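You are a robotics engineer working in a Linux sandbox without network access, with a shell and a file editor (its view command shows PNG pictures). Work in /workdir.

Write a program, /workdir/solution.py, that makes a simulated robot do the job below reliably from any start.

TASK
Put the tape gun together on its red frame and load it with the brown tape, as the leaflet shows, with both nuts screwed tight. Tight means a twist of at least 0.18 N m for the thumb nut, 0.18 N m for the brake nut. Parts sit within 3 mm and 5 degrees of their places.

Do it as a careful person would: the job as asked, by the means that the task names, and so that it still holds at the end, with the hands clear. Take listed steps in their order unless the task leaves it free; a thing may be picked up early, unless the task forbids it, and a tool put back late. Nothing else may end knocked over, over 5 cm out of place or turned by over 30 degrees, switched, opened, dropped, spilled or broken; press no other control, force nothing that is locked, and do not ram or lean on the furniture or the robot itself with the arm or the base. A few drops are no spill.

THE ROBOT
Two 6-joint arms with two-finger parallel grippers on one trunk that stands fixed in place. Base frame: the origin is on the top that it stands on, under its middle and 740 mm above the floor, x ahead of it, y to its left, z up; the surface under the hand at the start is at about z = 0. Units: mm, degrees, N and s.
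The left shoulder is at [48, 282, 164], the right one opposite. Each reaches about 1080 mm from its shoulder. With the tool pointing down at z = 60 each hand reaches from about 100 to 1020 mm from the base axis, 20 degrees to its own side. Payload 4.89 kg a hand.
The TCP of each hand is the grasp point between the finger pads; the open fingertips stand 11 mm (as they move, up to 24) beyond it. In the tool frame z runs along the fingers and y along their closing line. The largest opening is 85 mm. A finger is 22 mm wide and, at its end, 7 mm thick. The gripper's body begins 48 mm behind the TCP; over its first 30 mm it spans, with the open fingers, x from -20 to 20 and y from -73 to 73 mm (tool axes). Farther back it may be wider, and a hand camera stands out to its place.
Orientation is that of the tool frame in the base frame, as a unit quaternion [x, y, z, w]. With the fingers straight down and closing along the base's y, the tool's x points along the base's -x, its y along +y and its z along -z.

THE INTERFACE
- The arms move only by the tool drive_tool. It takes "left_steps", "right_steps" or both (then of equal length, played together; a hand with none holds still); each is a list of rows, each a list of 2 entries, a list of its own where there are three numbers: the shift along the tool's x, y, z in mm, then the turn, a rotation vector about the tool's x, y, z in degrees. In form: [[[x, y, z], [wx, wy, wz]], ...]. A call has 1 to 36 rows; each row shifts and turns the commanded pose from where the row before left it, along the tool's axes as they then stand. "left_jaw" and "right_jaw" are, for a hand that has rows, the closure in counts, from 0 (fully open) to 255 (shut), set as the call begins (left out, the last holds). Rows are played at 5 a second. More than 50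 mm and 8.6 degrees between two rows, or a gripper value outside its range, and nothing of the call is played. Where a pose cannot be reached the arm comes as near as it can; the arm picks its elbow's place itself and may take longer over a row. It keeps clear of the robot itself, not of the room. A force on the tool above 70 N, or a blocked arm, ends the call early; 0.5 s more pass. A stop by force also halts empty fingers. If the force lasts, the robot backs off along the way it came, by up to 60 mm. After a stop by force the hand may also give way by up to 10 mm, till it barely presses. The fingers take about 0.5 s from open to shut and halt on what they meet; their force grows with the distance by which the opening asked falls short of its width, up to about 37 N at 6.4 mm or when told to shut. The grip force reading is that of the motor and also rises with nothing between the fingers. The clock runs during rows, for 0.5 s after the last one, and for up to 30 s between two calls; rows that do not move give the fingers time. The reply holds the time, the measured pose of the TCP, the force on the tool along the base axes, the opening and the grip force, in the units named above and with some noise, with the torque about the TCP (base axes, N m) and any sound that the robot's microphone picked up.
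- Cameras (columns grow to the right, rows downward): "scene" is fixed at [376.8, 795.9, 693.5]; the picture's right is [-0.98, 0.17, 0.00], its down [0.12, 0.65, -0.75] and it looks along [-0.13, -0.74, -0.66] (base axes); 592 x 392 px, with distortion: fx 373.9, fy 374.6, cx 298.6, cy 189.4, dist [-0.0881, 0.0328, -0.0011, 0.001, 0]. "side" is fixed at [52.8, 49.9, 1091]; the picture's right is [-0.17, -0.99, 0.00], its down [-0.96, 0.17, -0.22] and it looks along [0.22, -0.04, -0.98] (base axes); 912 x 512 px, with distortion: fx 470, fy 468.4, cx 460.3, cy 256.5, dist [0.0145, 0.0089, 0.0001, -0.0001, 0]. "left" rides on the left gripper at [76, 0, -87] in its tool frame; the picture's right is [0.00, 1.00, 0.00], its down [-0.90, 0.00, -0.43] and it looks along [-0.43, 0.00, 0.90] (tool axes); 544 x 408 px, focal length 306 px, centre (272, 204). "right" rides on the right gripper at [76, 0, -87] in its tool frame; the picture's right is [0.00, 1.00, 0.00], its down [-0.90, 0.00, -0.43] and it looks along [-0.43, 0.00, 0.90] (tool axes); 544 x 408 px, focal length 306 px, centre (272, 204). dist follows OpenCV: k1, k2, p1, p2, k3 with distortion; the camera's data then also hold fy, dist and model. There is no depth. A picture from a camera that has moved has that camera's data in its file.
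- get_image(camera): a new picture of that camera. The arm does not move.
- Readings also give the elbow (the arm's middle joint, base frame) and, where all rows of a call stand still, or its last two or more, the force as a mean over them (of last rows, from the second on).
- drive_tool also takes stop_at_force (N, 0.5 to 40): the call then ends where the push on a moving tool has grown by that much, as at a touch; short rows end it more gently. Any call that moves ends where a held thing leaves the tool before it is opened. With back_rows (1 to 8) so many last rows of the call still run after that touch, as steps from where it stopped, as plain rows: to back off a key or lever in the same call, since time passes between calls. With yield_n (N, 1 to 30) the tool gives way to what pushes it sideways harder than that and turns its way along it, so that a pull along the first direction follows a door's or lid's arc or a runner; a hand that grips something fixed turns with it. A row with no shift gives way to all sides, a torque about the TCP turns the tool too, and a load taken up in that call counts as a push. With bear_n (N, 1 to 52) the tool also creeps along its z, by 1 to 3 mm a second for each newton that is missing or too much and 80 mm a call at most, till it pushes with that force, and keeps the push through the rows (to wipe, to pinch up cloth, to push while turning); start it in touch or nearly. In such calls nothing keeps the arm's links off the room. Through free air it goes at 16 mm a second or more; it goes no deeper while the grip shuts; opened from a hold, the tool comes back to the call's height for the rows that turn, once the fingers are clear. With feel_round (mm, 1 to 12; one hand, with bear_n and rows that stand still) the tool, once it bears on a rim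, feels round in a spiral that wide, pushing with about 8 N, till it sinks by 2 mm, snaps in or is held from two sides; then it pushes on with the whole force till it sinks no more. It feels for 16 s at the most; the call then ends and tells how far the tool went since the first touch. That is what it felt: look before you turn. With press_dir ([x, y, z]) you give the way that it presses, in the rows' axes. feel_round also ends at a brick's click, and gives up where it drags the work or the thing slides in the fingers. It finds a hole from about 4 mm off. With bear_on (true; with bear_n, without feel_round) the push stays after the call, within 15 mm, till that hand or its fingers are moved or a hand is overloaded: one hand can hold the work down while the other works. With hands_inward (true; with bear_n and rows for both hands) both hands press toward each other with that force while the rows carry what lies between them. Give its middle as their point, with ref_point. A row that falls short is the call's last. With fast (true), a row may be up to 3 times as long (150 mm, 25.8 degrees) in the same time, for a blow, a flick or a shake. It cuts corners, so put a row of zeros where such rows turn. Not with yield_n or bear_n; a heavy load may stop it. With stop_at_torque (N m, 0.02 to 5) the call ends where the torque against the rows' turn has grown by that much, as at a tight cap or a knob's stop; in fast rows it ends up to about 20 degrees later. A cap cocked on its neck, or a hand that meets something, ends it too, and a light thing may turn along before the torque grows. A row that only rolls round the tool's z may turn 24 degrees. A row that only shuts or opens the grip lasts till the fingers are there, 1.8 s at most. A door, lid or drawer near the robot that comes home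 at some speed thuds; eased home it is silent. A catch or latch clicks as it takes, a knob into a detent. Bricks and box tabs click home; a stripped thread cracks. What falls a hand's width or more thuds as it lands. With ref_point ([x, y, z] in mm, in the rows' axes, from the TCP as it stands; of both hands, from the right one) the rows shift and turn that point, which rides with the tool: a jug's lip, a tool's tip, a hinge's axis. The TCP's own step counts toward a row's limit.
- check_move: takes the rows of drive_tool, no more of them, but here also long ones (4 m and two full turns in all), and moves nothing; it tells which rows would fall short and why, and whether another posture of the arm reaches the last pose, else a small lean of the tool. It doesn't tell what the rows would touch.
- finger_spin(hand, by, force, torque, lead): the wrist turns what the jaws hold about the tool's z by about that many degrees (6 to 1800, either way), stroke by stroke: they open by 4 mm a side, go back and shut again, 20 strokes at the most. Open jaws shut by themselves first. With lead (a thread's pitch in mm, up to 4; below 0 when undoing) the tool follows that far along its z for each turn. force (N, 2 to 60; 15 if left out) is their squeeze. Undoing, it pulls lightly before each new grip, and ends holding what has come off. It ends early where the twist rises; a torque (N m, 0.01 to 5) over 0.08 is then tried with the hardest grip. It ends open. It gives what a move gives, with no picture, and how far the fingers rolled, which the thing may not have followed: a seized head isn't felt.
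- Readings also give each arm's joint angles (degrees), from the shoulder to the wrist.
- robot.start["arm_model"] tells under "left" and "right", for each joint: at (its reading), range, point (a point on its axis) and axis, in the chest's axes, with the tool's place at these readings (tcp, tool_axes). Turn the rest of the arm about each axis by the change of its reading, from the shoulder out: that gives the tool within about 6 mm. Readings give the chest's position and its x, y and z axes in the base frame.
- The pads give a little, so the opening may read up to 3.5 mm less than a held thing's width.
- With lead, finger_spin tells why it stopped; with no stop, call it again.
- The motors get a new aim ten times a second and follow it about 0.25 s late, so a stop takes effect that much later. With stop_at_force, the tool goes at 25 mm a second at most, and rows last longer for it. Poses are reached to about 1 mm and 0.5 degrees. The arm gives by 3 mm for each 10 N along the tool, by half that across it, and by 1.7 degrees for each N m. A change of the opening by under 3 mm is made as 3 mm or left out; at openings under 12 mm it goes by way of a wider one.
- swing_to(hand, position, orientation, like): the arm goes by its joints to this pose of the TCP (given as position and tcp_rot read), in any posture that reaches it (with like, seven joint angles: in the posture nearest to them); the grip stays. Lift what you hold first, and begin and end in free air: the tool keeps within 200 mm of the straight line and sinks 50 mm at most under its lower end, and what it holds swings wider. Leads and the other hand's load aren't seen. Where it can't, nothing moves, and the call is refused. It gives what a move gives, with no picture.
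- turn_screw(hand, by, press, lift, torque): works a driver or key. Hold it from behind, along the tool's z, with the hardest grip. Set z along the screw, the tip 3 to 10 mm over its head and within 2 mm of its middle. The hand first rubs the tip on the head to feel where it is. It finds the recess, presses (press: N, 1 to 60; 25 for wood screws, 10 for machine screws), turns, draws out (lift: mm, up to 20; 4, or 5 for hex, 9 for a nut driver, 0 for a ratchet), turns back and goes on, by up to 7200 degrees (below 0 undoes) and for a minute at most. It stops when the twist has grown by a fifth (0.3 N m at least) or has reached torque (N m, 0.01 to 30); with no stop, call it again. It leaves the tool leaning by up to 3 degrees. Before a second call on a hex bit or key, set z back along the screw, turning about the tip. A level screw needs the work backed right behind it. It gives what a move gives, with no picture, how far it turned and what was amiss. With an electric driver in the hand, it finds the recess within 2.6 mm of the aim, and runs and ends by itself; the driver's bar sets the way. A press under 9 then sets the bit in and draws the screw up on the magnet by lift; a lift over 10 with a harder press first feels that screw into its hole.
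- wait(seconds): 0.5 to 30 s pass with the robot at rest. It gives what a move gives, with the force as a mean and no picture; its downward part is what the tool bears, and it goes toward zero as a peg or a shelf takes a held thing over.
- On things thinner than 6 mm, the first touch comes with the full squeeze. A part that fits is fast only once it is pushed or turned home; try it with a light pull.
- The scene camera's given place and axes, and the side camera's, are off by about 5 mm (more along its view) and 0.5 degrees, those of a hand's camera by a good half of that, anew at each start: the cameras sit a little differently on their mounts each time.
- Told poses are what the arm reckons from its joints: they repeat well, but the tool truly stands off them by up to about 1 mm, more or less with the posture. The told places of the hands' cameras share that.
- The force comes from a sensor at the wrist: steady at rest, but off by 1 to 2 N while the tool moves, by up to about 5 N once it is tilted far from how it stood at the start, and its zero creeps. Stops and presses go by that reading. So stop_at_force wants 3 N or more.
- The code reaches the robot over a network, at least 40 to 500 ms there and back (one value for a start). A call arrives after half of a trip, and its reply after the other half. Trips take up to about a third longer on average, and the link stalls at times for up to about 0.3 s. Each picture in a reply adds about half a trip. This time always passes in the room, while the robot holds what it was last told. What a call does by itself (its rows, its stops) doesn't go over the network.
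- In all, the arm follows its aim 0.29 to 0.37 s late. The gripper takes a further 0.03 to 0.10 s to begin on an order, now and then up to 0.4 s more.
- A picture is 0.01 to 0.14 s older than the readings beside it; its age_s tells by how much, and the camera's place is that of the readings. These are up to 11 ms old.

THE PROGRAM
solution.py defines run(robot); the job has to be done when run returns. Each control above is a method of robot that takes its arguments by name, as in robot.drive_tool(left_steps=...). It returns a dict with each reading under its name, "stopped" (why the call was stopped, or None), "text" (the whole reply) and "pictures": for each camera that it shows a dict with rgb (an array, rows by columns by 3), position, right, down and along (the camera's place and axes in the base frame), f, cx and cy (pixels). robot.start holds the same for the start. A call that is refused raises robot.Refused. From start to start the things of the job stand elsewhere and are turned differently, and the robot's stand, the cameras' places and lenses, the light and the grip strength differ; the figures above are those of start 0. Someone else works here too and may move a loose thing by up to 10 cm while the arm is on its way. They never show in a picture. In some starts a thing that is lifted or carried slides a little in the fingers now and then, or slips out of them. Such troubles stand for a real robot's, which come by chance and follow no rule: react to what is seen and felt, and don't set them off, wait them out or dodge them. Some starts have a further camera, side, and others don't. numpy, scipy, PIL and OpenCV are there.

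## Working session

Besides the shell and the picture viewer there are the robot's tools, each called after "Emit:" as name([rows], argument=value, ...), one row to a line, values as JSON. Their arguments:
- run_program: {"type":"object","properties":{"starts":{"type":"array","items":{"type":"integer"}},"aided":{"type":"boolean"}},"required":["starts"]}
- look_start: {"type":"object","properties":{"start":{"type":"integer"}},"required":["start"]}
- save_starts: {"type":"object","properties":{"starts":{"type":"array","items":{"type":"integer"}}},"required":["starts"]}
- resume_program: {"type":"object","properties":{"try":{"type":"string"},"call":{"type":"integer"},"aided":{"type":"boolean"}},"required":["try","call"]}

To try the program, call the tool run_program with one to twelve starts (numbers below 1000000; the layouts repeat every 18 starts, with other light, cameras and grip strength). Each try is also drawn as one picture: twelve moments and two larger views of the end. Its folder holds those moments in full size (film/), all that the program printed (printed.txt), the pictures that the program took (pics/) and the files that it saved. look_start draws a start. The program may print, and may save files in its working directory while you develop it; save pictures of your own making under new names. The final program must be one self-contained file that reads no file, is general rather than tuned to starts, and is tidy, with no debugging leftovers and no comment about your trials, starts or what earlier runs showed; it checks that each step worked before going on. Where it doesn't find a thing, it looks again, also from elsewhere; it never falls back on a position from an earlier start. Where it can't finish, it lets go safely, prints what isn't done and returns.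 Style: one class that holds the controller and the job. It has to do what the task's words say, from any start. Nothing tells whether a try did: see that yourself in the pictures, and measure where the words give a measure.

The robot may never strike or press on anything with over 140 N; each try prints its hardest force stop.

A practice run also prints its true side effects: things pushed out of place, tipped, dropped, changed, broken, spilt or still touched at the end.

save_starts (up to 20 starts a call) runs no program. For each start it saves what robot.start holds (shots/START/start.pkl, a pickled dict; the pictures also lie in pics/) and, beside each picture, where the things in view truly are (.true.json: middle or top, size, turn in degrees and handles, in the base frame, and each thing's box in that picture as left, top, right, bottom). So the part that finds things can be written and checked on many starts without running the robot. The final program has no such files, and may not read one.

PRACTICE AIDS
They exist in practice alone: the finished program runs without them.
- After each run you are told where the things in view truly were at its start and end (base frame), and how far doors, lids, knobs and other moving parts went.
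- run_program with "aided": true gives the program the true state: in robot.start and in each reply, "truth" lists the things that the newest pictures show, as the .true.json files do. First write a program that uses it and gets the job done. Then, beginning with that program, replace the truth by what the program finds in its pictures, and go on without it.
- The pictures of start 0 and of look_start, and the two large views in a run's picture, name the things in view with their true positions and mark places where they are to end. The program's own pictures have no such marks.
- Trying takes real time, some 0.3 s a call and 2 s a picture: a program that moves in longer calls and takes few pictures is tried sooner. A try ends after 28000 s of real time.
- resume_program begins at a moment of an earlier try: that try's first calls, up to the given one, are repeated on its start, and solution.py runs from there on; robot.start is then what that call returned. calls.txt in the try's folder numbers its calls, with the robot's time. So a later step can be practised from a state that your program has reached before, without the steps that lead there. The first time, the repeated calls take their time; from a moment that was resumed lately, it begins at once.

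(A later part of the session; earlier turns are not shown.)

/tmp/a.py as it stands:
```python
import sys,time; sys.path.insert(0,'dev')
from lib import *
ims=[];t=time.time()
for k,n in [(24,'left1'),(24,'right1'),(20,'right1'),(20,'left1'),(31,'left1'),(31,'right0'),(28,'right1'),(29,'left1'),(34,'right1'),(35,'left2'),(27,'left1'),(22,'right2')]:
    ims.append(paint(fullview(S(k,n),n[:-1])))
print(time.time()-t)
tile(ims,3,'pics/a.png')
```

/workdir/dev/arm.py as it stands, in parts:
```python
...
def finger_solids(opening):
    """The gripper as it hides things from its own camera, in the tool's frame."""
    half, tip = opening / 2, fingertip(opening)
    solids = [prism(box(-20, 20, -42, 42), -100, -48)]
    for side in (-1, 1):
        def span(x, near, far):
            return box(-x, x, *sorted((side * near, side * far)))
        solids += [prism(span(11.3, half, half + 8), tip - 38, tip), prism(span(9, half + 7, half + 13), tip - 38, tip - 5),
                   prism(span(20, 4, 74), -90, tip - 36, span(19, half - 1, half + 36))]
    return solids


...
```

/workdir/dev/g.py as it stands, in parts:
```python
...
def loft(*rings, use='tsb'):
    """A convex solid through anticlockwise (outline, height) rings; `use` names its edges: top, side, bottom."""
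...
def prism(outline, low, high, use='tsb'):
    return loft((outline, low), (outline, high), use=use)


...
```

View /workdir/pics/a.png

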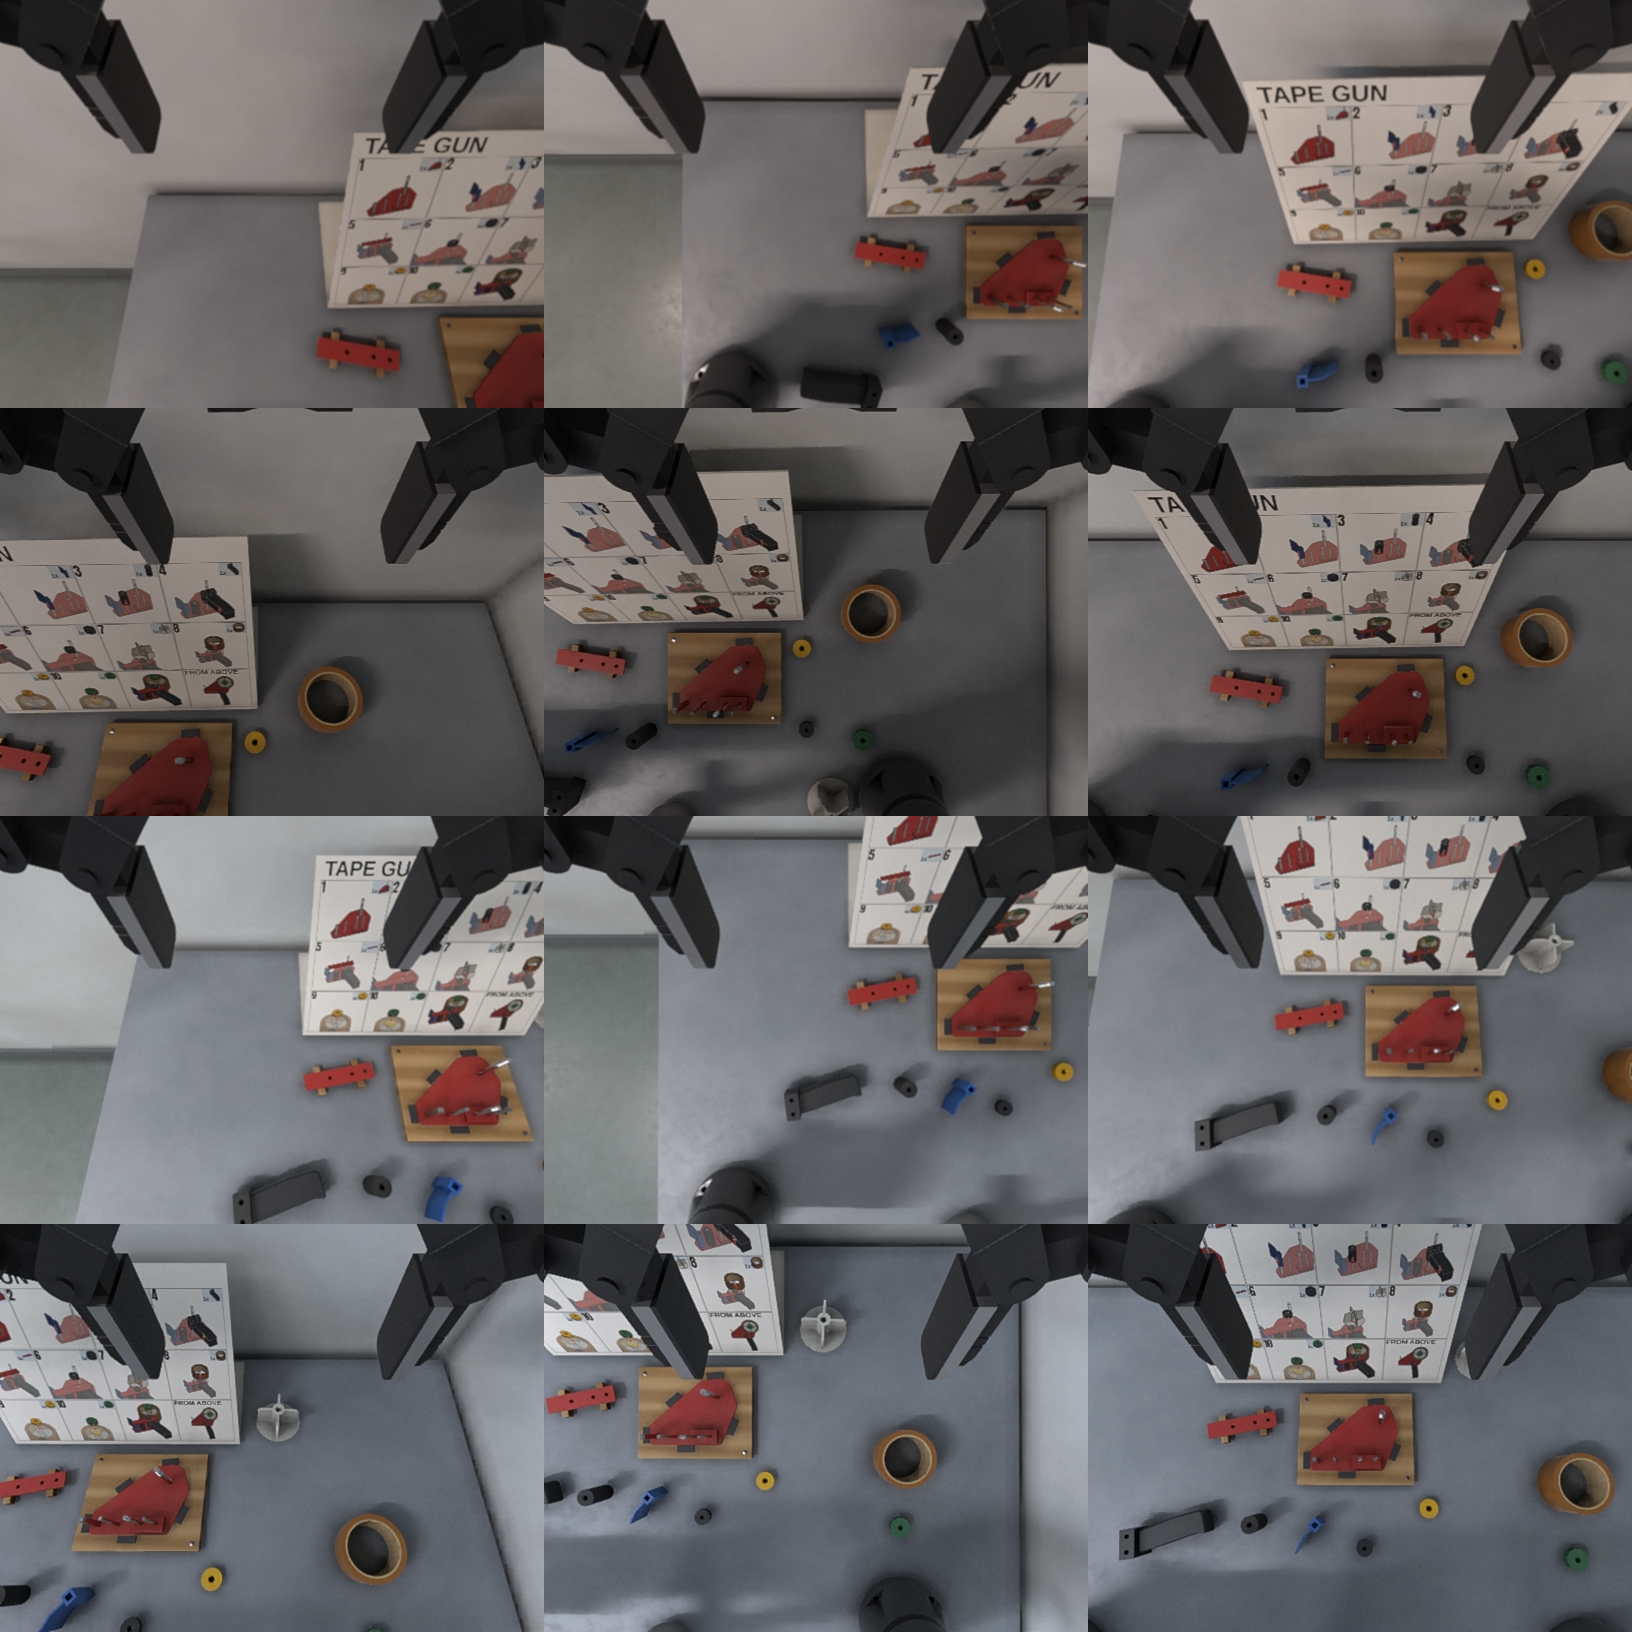

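```bash
cd /workdir && python3 - <<'E'
s=open('dev/arm.py').read()
s=s.replace("prism(span(20, 4, 74), -90, tip - 36, span(19, half - 1, half + 36))]","loft((span(20, 4, 74), -90), (span(19, half - 1, half + 36), tip - 36))]")
open('dev/arm.py','w').write(s)
E
python3 /tmp/a.py && python3 -c "
import cv2; i=cv2.imread('pics/a.png'); cv2.imwrite('pics/c.png',cv2.resize(i,None,fx=.8,fy=.8,interpolation=cv2.INTER_AREA))"
```

```text
1.0199286937713623
```

```bash
cd /workdir; ls; ls dev; wc -l dev/*.py; cat dev/g.py dev/arm.py
```

```text
dev
pics
runs
shots
solution.py
start0
arm.py
base.py
data.py
e1.py
e2.py
e3.py
e4.py
e5.py
e6.py
e7.py
fitdev.py
g.py
geo.py
lib.py
m_frame.py
m_frame2.py
m_parts.py
parts.py
t_gamma.py
tile.py
truth.pkl
vision.py
x.py
  109 dev/arm.py
   40 dev/base.py
   13 dev/data.py
   11 dev/e1.py
   19 dev/e2.py
   29 dev/e3.py
   19 dev/e4.py
   49 dev/e5.py
   40 dev/e6.py
    8 dev/e7.py
   49 dev/fitdev.py
  147 dev/g.py
  133 dev/geo.py
   36 dev/lib.py
   40 dev/m_frame.py
   35 dev/m_frame2.py
   48 dev/m_parts.py
   46 dev/parts.py
   14 dev/t_gamma.py
   27 dev/tile.py
  135 dev/vision.py
   39 dev/x.py
 1086 total
import cv2
import numpy as np
from scipy.spatial.transform import Rotation


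def rigid(place=(0, 0, 0), turn=(0, 0, 0)):
    """A pose as a 4 x 4 matrix, from a place (mm) and a rotation vector (degrees)."""
    pose = np.eye(4)
    pose[:3, :3] = cv2.Rodrigues(np.radians(np.asarray(turn, float)))[0]
    pose[:3, 3] = place
    return pose


def upright(x, y, z=0.0, yaw=0.0):
    return rigid((x, y, z), (0, 0, yaw))


def inverse(pose):
    result = np.eye(4)
    result[:3, :3] = pose[:3, :3].T
    result[:3, 3] = -pose[:3, :3].T @ pose[:3, 3]
    return result


def carry(pose, points):
    return np.asarray(points, float) @ pose[:3, :3].T + pose[:3, 3]


def turn_of(pose):
    return Rotation.from_matrix(pose[:3, :3]).as_rotvec(degrees=True)


def yaw_of(pose):
    return float(np.degrees(np.arctan2(pose[1, 0] - pose[0, 1], pose[0, 0] + pose[1, 1])))


def unit(vectors):
    return vectors / (np.linalg.norm(vectors, axis=-1, keepdims=True) + 1e-12)


def circle(radius, x=0.0, y=0.0, corners=36):
    angles = np.arange(corners) * 2 * np.pi / corners
    radius = radius * (1 + (np.pi / corners) ** 2 / 3)
    return np.stack([x + radius * np.cos(angles), y + radius * np.sin(angles)], 1)


def box(x0, x1, y0, y1):
    return np.array([[x0, y0], [x1, y0], [x1, y1], [x0, y1]], float)


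def rounded(corners, radii):
    """An anticlockwise convex outline with its corners rounded off."""
    corners, outline = np.asarray(corners, float), []
    for corner, before, after, radius in zip(corners, np.roll(corners, 1, 0), np.roll(corners, -1, 0), radii):
        back, ahead = unit(before - corner), unit(after - corner)
        half = np.arccos(back @ ahead) / 2
        centre = corner + unit(back + ahead) * radius / np.sin(half)
        angles = np.arctan2(back[0], -back[1]) + np.linspace(0, np.pi - 2 * half, 5)
        outline.append(centre + radius * np.c_[np.cos(angles), np.sin(angles)])
    return np.concatenate(outline)


def loft(*rings, use='tsb'):
    """A convex solid through anticlockwise (outline, height) rings; `use` names its edges: top, side, bottom."""
    levels = [np.c_[outline, np.full(len(outline), float(height))] for outline, height in rings]
    up = np.tile([0.0, 0.0, 1.0], (len(levels[0]), 1))
    bands = [unit(np.cross(np.roll(low, -1, 0) - low, high - low)) for low, high in zip(levels, levels[1:])]
    faces = [-up, *bands, up]
    rims = [(level, np.roll(level, -1, 0), faces[k], faces[k + 1]) for k, level in enumerate(levels)]
    edges = {'b': rims[:1], 't': rims[1:],
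             's': [(levels[k], levels[k + 1], band, np.roll(band, 1, 0)) for k, band in enumerate(bands)]}
    corners, normals = np.concatenate(levels), np.concatenate([*bands, up[:1], -up[:1]])
    return {'corners': corners, 'normals': normals, 'offsets': (normals @ corners.T).max(1),
            'edges': [np.stack(group, 1) for key in use for group in edges[key]]}


def prism(outline, low, high, use='tsb'):
    return loft((outline, low), (outline, high), use=use)


def mark(outline, height, facing=1.0):
    """The rim of a hole in a level face."""
    points = np.c_[outline, np.full(len(outline), height)]
    normal = np.tile([0.0, 0.0, facing], (len(points), 1))
    return {'edges': [np.stack([points, np.roll(points, -1, 0), normal, 0 * normal], 1)]}


def model(*pieces, spacing=2.0, counts=None):
    """Points along the pieces' edges, each with its direction and the normals of its two faces."""
    edges = np.concatenate([e for piece in pieces for e in piece['edges']])
    if counts is None:
        counts = np.maximum(1, np.round(np.linalg.norm(edges[:, 1] - edges[:, 0], axis=1) / spacing)).astype(int)
    share = np.concatenate([(np.arange(n) + 0.5) / n for n in counts])[:, None]
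    start, end, face_a, face_b = np.repeat(edges, counts, 0).transpose(1, 0, 2)
    return {'points': start + share * (end - start), 'along': unit(end - start), 'face_a': face_a, 'face_b': face_b,
            'sharp': (face_a * face_b).sum(1) < 0.8, 'solids': [p for p in pieces if 'normals' in p], 'counts': counts}


def hidden(solids, points, eye, grow=-0.15):
    """Which of the points one of the solids hides from the eye."""
    result = np.zeros(len(points), bool)
    for solid in solids:
        start = solid['normals'] @ eye - solid['offsets'] - grow
        end = points @ solid['normals'].T - solid['offsets'] - grow
        crossing = start / np.where(np.abs(start - end) < 1e-9, 1e-9, start - end)
        enter = np.where((start > 0) & (end <= 0), crossing, 0).max(1)
        leave = np.where((start <= 0) & (end > 0), crossing, 1).min(1)
        result |= ~((start > 0) & (end > 0)).any(1) & (enter < leave)
    return result


def project(view, points):
    """Pixels of points given in the camera's frame."""
    return view['centre'] + view['focal'] * points[..., :2] / np.maximum(points[..., 2:], 1.0)


def visible_edges(shape, seen_at, view, covers=()):
    """Indices of a shape's edge points that show; poses are given in the camera's frame."""
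    eye = inverse(seen_at)[:3, 3]
    sight = unit(eye - shape['points'])
    front_a, front_b = (sight * shape['face_a']).sum(1) > 0, (sight * shape['face_b']).sum(1) > 0
    index = np.flatnonzero((front_a != front_b) | (front_a & shape['sharp']))
    local = carry(seen_at, shape['points'][index])
    pixels = project(view, local)
    height, width = view['image'].shape[:2]
    keep = (local[:, 2] > 20) & (pixels > 4).all(1) & (pixels < (width - 5, height - 5)).all(1)
    keep &= ~hidden(shape['solids'], shape['points'][index], eye)
    for solids, pose in covers:
        keep &= ~hidden(solids, carry(inverse(pose), local), inverse(pose)[:3, 3], grow=0.7)
    return index[keep]


def find_edges(view, pixels, tangents, reach):
    """For each point, the normal, the way along it to the likeliest edge (px) and that edge's strength."""
    normals = np.stack([tangents[:, 1], -tangents[:, 0]], 1)
    steps = np.arange(-reach - 1.5, reach + 1.51, 0.5)
    line = pixels[:, None] + steps[None, :, None] * normals[:, None]
    profile = sum(cv2.remap(view['image'], (line + side * tangents[:, None]).astype(np.float32), None,
                            cv2.INTER_CUBIC, borderMode=cv2.BORDER_REPLICATE) for side in (-1, 0, 1)) / 3
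    slope = np.linalg.norm((profile[:, 2:] - profile[:, :-2]).reshape(len(pixels), len(steps) - 2, -1), axis=2)
    middle, before, after = slope[:, 1:-1], slope[:, :-2], slope[:, 2:]
    steps = steps[2:-2]
    worth = np.where((middle >= before) & (middle > after), np.sqrt(middle), 0) * np.exp(-0.8 * (steps / reach) ** 2)
    best = np.arange(len(pixels)), worth.argmax(1)
    bend = np.minimum(before[best] - 2 * middle[best] + after[best], -1e-6)
    shift = steps[best[1]] + 0.25 * np.clip((before[best] - after[best]) / bend, -1, 1)
    return normals, shift, np.where(worth[best] > 0, middle[best], 0)


# ---------------------------------------------------------------- the arms' kinematics and bulk

SIDE = {'left': 1, 'right': -1}
OTHER = {'left': 'right', 'right': 'left'}
SHOULDER_Z, UPPER_ARM, FOREARM, WRIST_OFFSET, WRIST_LINK, WRIST_TO_TCP = 164.0, 425.0, 392.0, 134.0, 100.0, 242.0
POINTING_DOWN = np.diag([-1.0, 1.0, -1.0, 1.0])
CAMERA_MOUNT = rigid((76, 0, -86.8), (0, -25.48, 0)) @ rigid(turn=(0, 0, 90))
MAST = np.array([[0, 0, 0, 0, 0, 30, 48], [-50, 0, 92, 38, 0, 92, 30], [0, 0, 100, -150, 0, 820, 24],
                 [-130, -30, 860, -130, 30, 860, 75]], float)


def fingertip(opening):
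    """How far the fingertips stand beyond the TCP."""
    return 24 - 61.4 * (1 - np.sqrt(1 - ((opening / 2 - 7.2) / 57.15) ** 2))


def finger_solids(opening):
    """The gripper as it hides things from its own camera, in the tool's frame."""
    half, tip = opening / 2, fingertip(opening)
    solids = [prism(box(-20, 20, -42, 42), -100, -48)]
    for side in (-1, 1):
        def span(x, near, far):
            return box(-x, x, *sorted((side * near, side * far)))
        solids += [prism(span(11.3, half, half + 8), tip - 38, tip), prism(span(9, half + 7, half + 13), tip - 38, tip - 5),
                   loft((span(20, 4, 74), -90), (span(19, half - 1, half + 36), tip - 36))]
    return solids


def hand_balls(opening):
    """The gripper and its camera as balls (x, y, z, radius) in the tool's frame."""
    half, tip = opening / 2, fingertip(opening)
    balls = [(0, 0, -100, 42), (0, 0, -135, 42), (81, 0, -99, 25), (52, 0, -118, 14), (-42, 0, -102, 24)]
    for side in (-1, 1):
        balls += [(0, side * 16, -68, 22)]
        for x in (-8, 8):
            balls += [(x, side * (half + 3.5), tip - 3.5, 3.7), (1.3 * x, side * (half + 10), tip - 45, 10),
                      (x, side * (half + 26), tip - 53, 9), (1.3 * x, side * (57 + half / 5), -66 - half / 2, 11)]
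            balls += [(0.75 * x, side * (half + 6.5), tip - back, 6) for back in (11, 20, 29)]
    return np.array(balls)


def tool_poses(base, side, stances):
    """Tool poses of stances: heading and reach from the arm's base, height, roll and pitch of the tool."""
    heading, reach, height, roll, pitch = np.atleast_2d(stances).T
    cos, sin = np.cos(np.radians(heading)), np.sin(np.radians(heading))
    poses = np.tile(np.eye(4), (len(heading), 1, 1))
    poses[:, :3, :3] = Rotation.from_euler('ZY', np.c_[heading + roll, 180 + pitch], degrees=True).as_matrix()
    poses[:, :3, 3] = np.c_[base[0] + reach * cos + side * WRIST_OFFSET * sin,
                            base[1] + reach * sin - side * WRIST_OFFSET * cos, height]
    return poses


def stance_of(base, side, pose):
    """The stance nearest to a tool pose whose fingers close along a level line."""
    away = pose[:2, 3] - base
    reach = np.sqrt(max(away @ away - WRIST_OFFSET ** 2, 1.0))
    heading = np.degrees(np.arctan2(away[1], away[0]) + side * np.arctan2(WRIST_OFFSET, reach))
    yaw = np.degrees(np.arctan2(-pose[0, 1], pose[1, 1]))
    pitch = np.degrees(np.arctan2(pose[2, 0], -pose[2, 2]))
    return np.array([heading, reach, pose[2, 3], (yaw - heading + 180) % 360 - 180, pitch])


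def skeleton(base, side, poses):
    """An arm's links as capsules (start, end, radius) at each tool pose, and the room left in its joints (degrees)."""
    axis = poses[:, :3, 2]
    wrist = poses[:, :3, 3] - WRIST_TO_TCP * axis
    foot, up = np.tile(np.r_[base, 0.0], (len(poses), 1)), np.array([0.0, 0.0, 1.0])
    away = (wrist - foot)[:, :2]
    distance = np.linalg.norm(away, axis=1)
    heading = np.arctan2(away[:, 1], away[:, 0]) + side * np.arcsin(np.minimum(WRIST_OFFSET / distance, 1))
    out = np.c_[np.cos(heading), np.sin(heading), 0 * heading]
    inward = side * np.cross(out, up)
    link = unit(np.cross(axis, -side * inward))
    knuckle = wrist - WRIST_LINK * link
    shoulder = foot + SHOULDER_Z * up
    ahead, above = ((knuckle - shoulder) * out).sum(1), knuckle[:, 2] - SHOULDER_Z
    bend = np.arccos(np.clip((ahead ** 2 + above ** 2 - UPPER_ARM ** 2 - FOREARM ** 2) / (2 * UPPER_ARM * FOREARM), -1, 1))
    lean = np.arctan2(ahead, above) - np.arctan2(FOREARM * np.sin(bend), UPPER_ARM + FOREARM * np.cos(bend))
    elbow = shoulder + UPPER_ARM * (np.sin(lean)[:, None] * out + np.cos(lean)[:, None] * up)
    roll = np.arctan2((np.cross(link, poses[:, :3, 0]) * axis).sum(1), -(link * poses[:, :3, 0]).sum(1))
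    room = np.min([172 - np.degrees(np.abs(roll)), np.degrees(bend) - 16, 160 - np.degrees(bend), distance - 160,
                   55 - np.degrees(np.abs(np.arcsin((axis * inward).sum(1))))], 0)
    links = [(foot, shoulder, 66), (shoulder, shoulder + 150 * inward, 62),
             (shoulder + 138 * inward, elbow + 138 * inward, 52), (elbow + 150 * inward, elbow + 10 * inward, 62),
             (elbow + 7 * inward, knuckle - 127 * inward, 42), (knuckle - 137 * inward, knuckle, 42),
             (knuckle - 12 * link, wrist, 42), (wrist - 12 * axis, wrist + 100 * axis, 42)]
    return np.stack([np.c_[a, b, np.full(len(poses), r)] for a, b, r in links], 1), room


def arm_balls(links, poses, hand):
    """Balls that fill the links from the shoulder outward, followed by the hand's balls."""
    balls = []
    for link, count in zip(links.transpose(1, 0, 2)[1:], (3, 8, 3, 9, 4, 3, 4)):
        share = np.linspace(0, 1, count)[None, :, None]
        centres = link[:, None, :3] * (1 - share) + link[:, None, 3:6] * share
        balls.append(np.concatenate([centres, np.broadcast_to(link[:, None, 6:], (len(poses), count, 1))], 2))
    centres = hand[:, :3] @ poses[:, :3, :3].transpose(0, 2, 1) + poses[:, None, :3, 3]
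    balls.append(np.concatenate([centres, np.broadcast_to(hand[:, 3:], (len(poses), len(hand), 1))], 2))
    return np.concatenate(balls, 1)


def capsule_gaps(balls, capsules):
    """Gaps between balls (poses, n, 4) and capsules (poses or 1, m, 7), as (poses, n, m)."""
    start, span = capsules[:, None, :, :3], (capsules[..., 3:6] - capsules[..., :3])[:, None]
    offset = balls[:, :, None, :3] - start
    share = np.clip((offset * span).sum(-1) / ((span * span).sum(-1) + 1e-9), 0, 1)
    return np.linalg.norm(offset - share[..., None] * span, axis=-1) - balls[:, :, None, 3] - capsules[:, None, :, 6]
```

```bash
cd /workdir; cat dev/parts.py dev/vision.py dev/lib.py dev/data.py
```

```text
# ---------------------------------------------------------------- the parts, each in its own frame, standing on z = 0

def bore(radius, height, x=0.0):
    """Both rims of a hole through a part."""
    return {'edges': mark(circle(radius, x, corners=20), height)['edges'] + mark(circle(radius, x, corners=20), 0, -1.0)['edges']}


def pin(x, y, radius, top, taper, tip):
    return loft((circle(radius, x, y, 16), 16), (circle(radius, x, y, 16), top - taper), (circle(tip, x, y, 16), top), use='ts')


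def tube(inner, outer, height):
    inside, outside = circle(inner, corners=16), circle(outer, corners=16)
    staves = [prism([inside[k - 1], outside[k - 1], outside[k], inside[k]], 0, height, use='') for k in range(16)]
    return [*staves, {'edges': prism(circle(outer, corners=60), 0, height)['edges']}, mark(circle(inner), height)]


def rib(x, y):
    return loft((box(-x, x, -y, y), 3), (box(-x, x, -y, y), 44), (box(-min(x, 33.2), min(x, 33.2), -min(y, 33.2), min(y, 33.2)), 51), use='ts')


PLATE = rounded([(-87, -16), (41, -16), (69, 54), (53, 103.8), (5, 99.8), (-87, 20)], (8.7, 7.8, 18.5, 19.7, 18.8, 8.5))
FRAME = model(prism(PLATE, 12, 15.8, use='t'), prism(box(-12, 36, -12, 12), 16, 23.7, use='t'),
              loft((box(-77, -69, -4, 4), 16), (box(-77, -69, -4, 4), 61.7), (box(-75.4, -70.6, -2.4, 2.4), 66), use='ts'),
              pin(-40, 0, 3, 76, 4.3, 2.1), pin(0, 0, 3, 86, 1, 2), pin(24, 0, 3, 76, 4.3, 2.1), pin(35, 70, 4, 92, 1, 3))
BOARD = model(prism(box(-109, 91, -37, 123), 0, 12, use='t'))
REST = model(prism(box(-41, -29, -25, 25), 0, 12), prism(box(29, 41, -25, 25), 0, 12))
LEAFLET = model(loft((box(-210, 210, 0, 193), 0), (box(-210, 210, 188, 193), 265)), spacing=8)

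SHAPES = {
    'wiper flap': model(prism(box(-8, 8, -8, 8), 0, 51), mark(box(-4.4, 4.4, -4.4, 4.4), 51), mark(box(-4.4, 4.4, -4.4, 4.4), 0, -1.0),
                        prism(box(-1.5, 1.5, 8, 30), 2, 50, use='tb'),
                        prism([(-1.5, 30), (1.5, 30), (-6.1, 52.2), (-9, 50.9)], 2, 50)),
    'pressure roller': model(prism(circle(14), 0, 51), bore(5, 51)),
    'pistol grip': model(prism(box(-10.8, 34.7, -12, 12), 0, 44), bore(3.7, 44), bore(3.7, 44, 24),
                         prism([(-5, -12), (14.9, -104.6), (13.3, -119.8), (50.8, -114.2), (45.4, -70.6), (30.2, -12)], 6, 36, use='t')),
    'cheek bar': model(prism(box(-85, 38, -14, 14), 0, 4), bore(3.6, 4, -40), bore(3.6, 4), bore(3.6, 4, 24)),
    'thumb nut': model(prism(circle(13.8), 0, 16), bore(3.6, 16), spacing=1.5),
    'tape hub': model(prism(circle(42, corners=48), 0, 3, use='tb'), prism(circle(11), 3, 52, use='ts'), bore(6.5, 52),
                      rib(37.4, 1.95), rib(1.95, 37.4)),
    'parcel tape': model(*tube(38, 49, 48), mark(circle(41), 48), spacing=3),
    'brake disc': model(prism(circle(16), 0, 10), bore(5.6, 10), spacing=1.5),
    'brake nut': model(prism(circle(17.8), 0, 16), bore(4.6, 16), spacing=1.5),
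}


# ---------------------------------------------------------------- finding things by colour and outline

TINTS = {'red': (0.92, -0.1), 'blue': (-0.38, 0.43), 'brown': (0.28, -0.39), 'yellow': (0.28, -1.12),
         'green': (-0.42, -0.33), 'white': (0.05, -0.08)}


def ground(view, pixels, height=0.0):
    """Where the sight lines of pixels meet a level plane."""
    camera, flat = view['camera'], (pixels - view['centre']) / view['focal']
    rays = flat @ camera[:3, :2].T + camera[:3, 2]
    return camera[:3, 3] + rays * (height - camera[2, 3]) / np.minimum(rays[..., 2:], -0.05)


def open_ground(view, things, balls):
    """The pixels whose sight lines reach the table's plane past the things and the balls."""
    height, width = view['image'].shape[:2]
    grid = np.stack(np.meshgrid(np.arange(1.5, width, 4), np.arange(1.5, height, 4)), -1)
    points, eye = ground(view, grid.reshape(-1, 2)), view['camera'][:3, 3]
    centres = balls[:, :3] - eye
    blocked = (unit(points - eye) @ centres.T > np.sqrt(np.maximum((centres ** 2).sum(1) - balls[:, 3] ** 2, 1))).any(1)
    for solids, pose in things:
        blocked |= hidden(solids, carry(inverse(pose), points), carry(inverse(pose), eye), grow=2.0)
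    return cv2.resize((~blocked).reshape(grid.shape[:2]).astype(np.float32), (width, height)) > 0.9


def colours(view, bench):
    """How well each pixel shows each colour, measured against the table top, which fills most of `bench`."""
    red, green, blue = np.log(cv2.GaussianBlur(view['rgb'].astype(np.float32), (0, 0), 1.0) + 4).transpose(2, 0, 1)
    look = np.dstack([(red + green + blue) / 3, red - green, blue - green])
    coarse, chosen = look[2::4, 2::4], bench[2::4, 2::4]
    coolness = coarse[..., 2] - coarse[..., 1]
    grey = chosen & (np.abs(coarse[..., 1:]).max(2) < 0.3)
    if not grey.any():
        return {name: np.zeros(bench.shape, np.float32) for name in (*TINTS, 'black', 'table')}
    table = np.median(coarse[grey & (coolness >= np.median(coolness[grey]))], 0)
    weight = (chosen & (np.abs(coarse - table) < (0.45, 0.045, 0.045)).all(2)).astype(np.float32)[..., None]
    local = (cv2.GaussianBlur(weight * (coarse - table), (0, 0), 7) /
             (cv2.GaussianBlur(weight, (0, 0), 7)[..., None] + 0.02))
    look -= table + cv2.resize(local, look.shape[1::-1])
    light, tint = look[..., 0], look[..., 1:]
    found = {name: np.clip(2 - 3 * np.linalg.norm(tint - shade, axis=2) / np.hypot(*shade), 0, 1) for name, shade in TINTS.items()}
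    strength = np.linalg.norm(tint, axis=2)
    found['white'] *= light > -0.6
    found['black'] = np.clip((-0.25 - light) / 0.25, 0, 1) * (strength < 0.18)
    found['table'] = ((strength < 0.045) & (light > -0.6)).astype(np.float32)
    return found


def silhouette(view, shape, pose, margin=7):
    """The window of the picture round a shape, the shape's mask in it and its whole area (px)."""
    local = [carry(inverse(view['camera']) @ pose, solid['corners']) for solid in shape['solids']]
    outlines = [np.clip(project(view, corners), -3000, 3000) for corners in local]
    points, size = np.concatenate(outlines), view['image'].shape[1::-1]
    low = np.clip(points.min(0) - margin, 0, size).astype(int)
    high = np.clip(points.max(0) + margin, low, size).astype(int)
    mask = np.zeros((high - low)[::-1], np.uint8)
    for outline in outlines if mask.size else ():
        cv2.fillConvexPoly(mask, cv2.convexHull(np.round((outline - low) * 8).astype(np.int32)), 1, shift=3)
    framed = ((points >= 0) & (points < size)).all(1).mean()
    return (slice(low[1], high[1]), slice(low[0], high[0])), mask, max(mask.sum(), 1) / max(framed, 0.05)


def contrast(view, shape, pose, colour):
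    """How much more a shape's silhouette shows its colour than its surround does, and the share of it in sight."""
    window, mask, area = silhouette(view, shape, pose)
    inside = (mask > 0) & view['free'][window]
    if inside.sum() < 20:
        return 0.0, 0.0
    around = (cv2.dilate(mask, np.ones((13, 13))) > cv2.dilate(mask, np.ones((3, 3)))) & view['free'][window]
    shown = view['colours'][colour][window]
    return float(shown[inside].mean() - shown[around].sum() / max(around.sum(), 1)), float(inside.sum() / area)


def blobs(view, colour):
    """The middle and area (px) of each patch of a colour."""
    mask = ((view['colours'][colour] > 0.5) & view['free']).astype(np.uint8)
    mask = cv2.morphologyEx(cv2.morphologyEx(mask, cv2.MORPH_CLOSE, np.ones((3, 3))), cv2.MORPH_OPEN, np.ones((3, 3)))
    _, _, stats, middles = cv2.connectedComponentsWithStats(mask)
    return [(middle, area) for middle, area in zip(middles[1:], stats[1:, 4]) if area > 40]


def cover_blob(view, shape, attitude, middle, area):
    """The pose with this attitude at which the shape's visible silhouette is centred on a blob, if their sizes agree."""
    centre = carry(attitude, np.concatenate([solid['corners'] for solid in shape['solids']])).mean(0)
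    target = ground(view, middle, centre[2])
    pose = rigid(target - centre) @ attitude
    for _ in range(3):
        window, mask, _ = silhouette(view, shape, pose)
        rows, columns = np.nonzero(mask & view['free'][window])
        if not 0.25 * area < len(rows) < 4 * area:
            return None
        shift = target - ground(view, np.array([columns.mean() + window[1].start, rows.mean() + window[0].start]), centre[2])
        pose = rigid(shift) @ pose
        if np.linalg.norm(shift) < 3:
            break
    return pose


def fit(scenes, spread, reaches):
    """Parameters, near zero by `spread`, at which scenes(parameters) best lies on its pictures' edges, and the share matched.

    A scene is a view, a shape, its pose in the camera's frame and the things that may cover it."""
    spread = np.asarray(spread, float)
    values, matched = np.zeros(len(spread)), 0.0
    for reach in reaches:
        sightings = []
        for view, shape, pose, covers in scenes(values):
            index = visible_edges(shape, pose, view, covers)
            if len(index) < 4:
                sightings.append((np.zeros((0, 3)), np.zeros((0, 2)), np.zeros(0), np.zeros(0)))
                continue
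            points = shape['points'][index]
            pixels = project(view, carry(pose, points))
            tangents = unit(project(view, carry(pose, points + 0.1 * shape['along'][index])) - pixels)
            normals, shift, strength = find_edges(view, pixels, tangents, reach)
            sightings.append((points, normals, (pixels * normals).sum(1) + shift, np.clip((strength - 0.02) / 0.12, 0, 1)))

        def misses(at):
            return np.concatenate([(project(view, carry(pose, points)) * normals).sum(1) - edge
                                   for (view, _, pose, _), (points, normals, edge, _) in zip(scenes(at), sightings)])

        trust, miss = np.concatenate([sighting[3] for sighting in sightings]), misses(values)
        if len(miss) < 12:
            return values, 0.0
        slopes = np.stack([(misses(values + 0.01 * axis) - miss) / 0.01 for axis in np.eye(len(values))], 1)
        step = 0 * values
        for _ in range(8):
            weight = trust / (1 + (4 * (miss + slopes @ step) / reach) ** 2) ** 2 / 0.27
            step = -np.linalg.solve(slopes.T @ (slopes * weight[:, None]) + np.diag(spread ** -2),
                                    slopes.T @ (weight * miss) + values / spread ** 2)
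        values = values + step
        matched = float(np.mean((np.abs(miss + slopes @ step) < 0.7) & (trust > 0.1)))
    return values, matched
import sys; sys.path.insert(0,'/workdir/dev')
from data import *
exec(''.join(open('/workdir/dev/'+f).read() for f in ('g.py','arm.py','parts.py','vision.py')))
TT=load('/workdir/dev/truth.pkl')
OFF={'wiper flap':(1,-21.8),'pistol grip':(-20.5,54),'cheek bar':(23.5,0),'tape gun frame':(9,-43.3),'leaflet':(0,-96.5)}
def tpose(t): 
    if t['name']=='rib rest': return upright(*t['centre'][:2],0,t['yaw']+90)
    return upright(*t['centre'][:2],12 if t['name']=='cheek bar' else 0,t['yaw'])@upright(*OFF.get(t['name'],(0,0)))
def mkview(d):
    C=np.eye(4); U,_,Vt=np.linalg.svd(np.array([d['right'],d['down'],d['along']]).T); C[:3,:3]=U@Vt; C[:3,3]=d['position']
    return dict(rgb=d['rgb'],image=cv2.GaussianBlur(d['rgb'].astype(np.float32),(0,0),0.6)/50,focal=d['f'],centre=np.array([d['cx'],d['cy']])-.5,camera=C)
def sil(v,shape,pose):
    m=np.zeros(v['rgb'].shape[:2],np.uint8)
    for s in shape['solids']:
        px=project(v,carry(inverse(v['camera'])@pose,s['corners']))
        cv2.fillConvexPoly(m,cv2.convexHull(np.round(px*8).astype(np.int32)),1,shift=3)
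    return m
BASE={h:np.array([60.,420.*SIDE[h]]) for h in SIDE}
def qpose(p):
    T=np.eye(4); T[:3,:3]=Rotation.from_quat(p[1]).as_matrix(); T[:3,3]=p[0]; return T
def capsule_balls(capsules,count=8):
    share=np.linspace(0,1,count)[:,None,None]
    return np.concatenate([capsules[:,:3]*(1-share)+capsules[:,3:6]*share,np.broadcast_to(capsules[:,6:],(count,len(capsules),1))],2).reshape(-1,4)
def robot_balls(d,h):
    B=[capsule_balls(MAST)]
    for g in SIDE:
        P=qpose(d['pose'][g])[None]; L,_=skeleton(BASE[g],SIDE[g],P); b=arm_balls(L,P,hand_balls(85))[0]
        B+=[b[:34] if g==h else b,capsule_balls(L[0,:1])]
    return np.concatenate(B)+[0,0,0,6]
def fullview(d,h,things=()):
    v=mkview(d); v['tool']=v['camera']@inverse(CAMERA_MOUNT); v['hand']=h
    v['free']=open_ground(v,[(finger_solids(d['width']),v['tool']),*things],robot_balls(d,h)); v['colours']=colours(v,v['free']); return v
PAL={'red':(255,0,0),'blue':(0,0,255),'brown':(160,90,20),'yellow':(255,255,0),'green':(0,255,0),'white':(255,255,255),'black':(255,0,255),'table':(60,80,90)}
def paint(v):
    o=sum(v['colours'][c][...,None]*np.array(PAL[c]) for c in PAL); o=np.clip(o,0,255)
    o=np.where(v['free'][...,None],o,v['rgb']*.8); return o.astype(np.uint8)[::-1,::-1]
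import sys,glob,re,json; sys.path.insert(0,'/workdir/dev')
from tile import *
np.set_printoptions(precision=2,suppress=True,linewidth=200)
def S(k,n): return load(sorted(glob.glob(f'/workdir/runs/0*_start{k}/snap_{n}.pkl'))[0])
NAMES=('left0','left1','left2','right0','right1','right2')
def truth(k):
    T={}
    for f in glob.glob(f'/workdir/shots/{k%18}/pics/*.true.json'):
        d=json.load(open(f))
        for t in (d if isinstance(d,list) else d['things']): T[t['name']]=t
    for n in NAMES:
        for t in S(18+k%18,n)['truth']: T.setdefault(t['name'],t)
    return T
```

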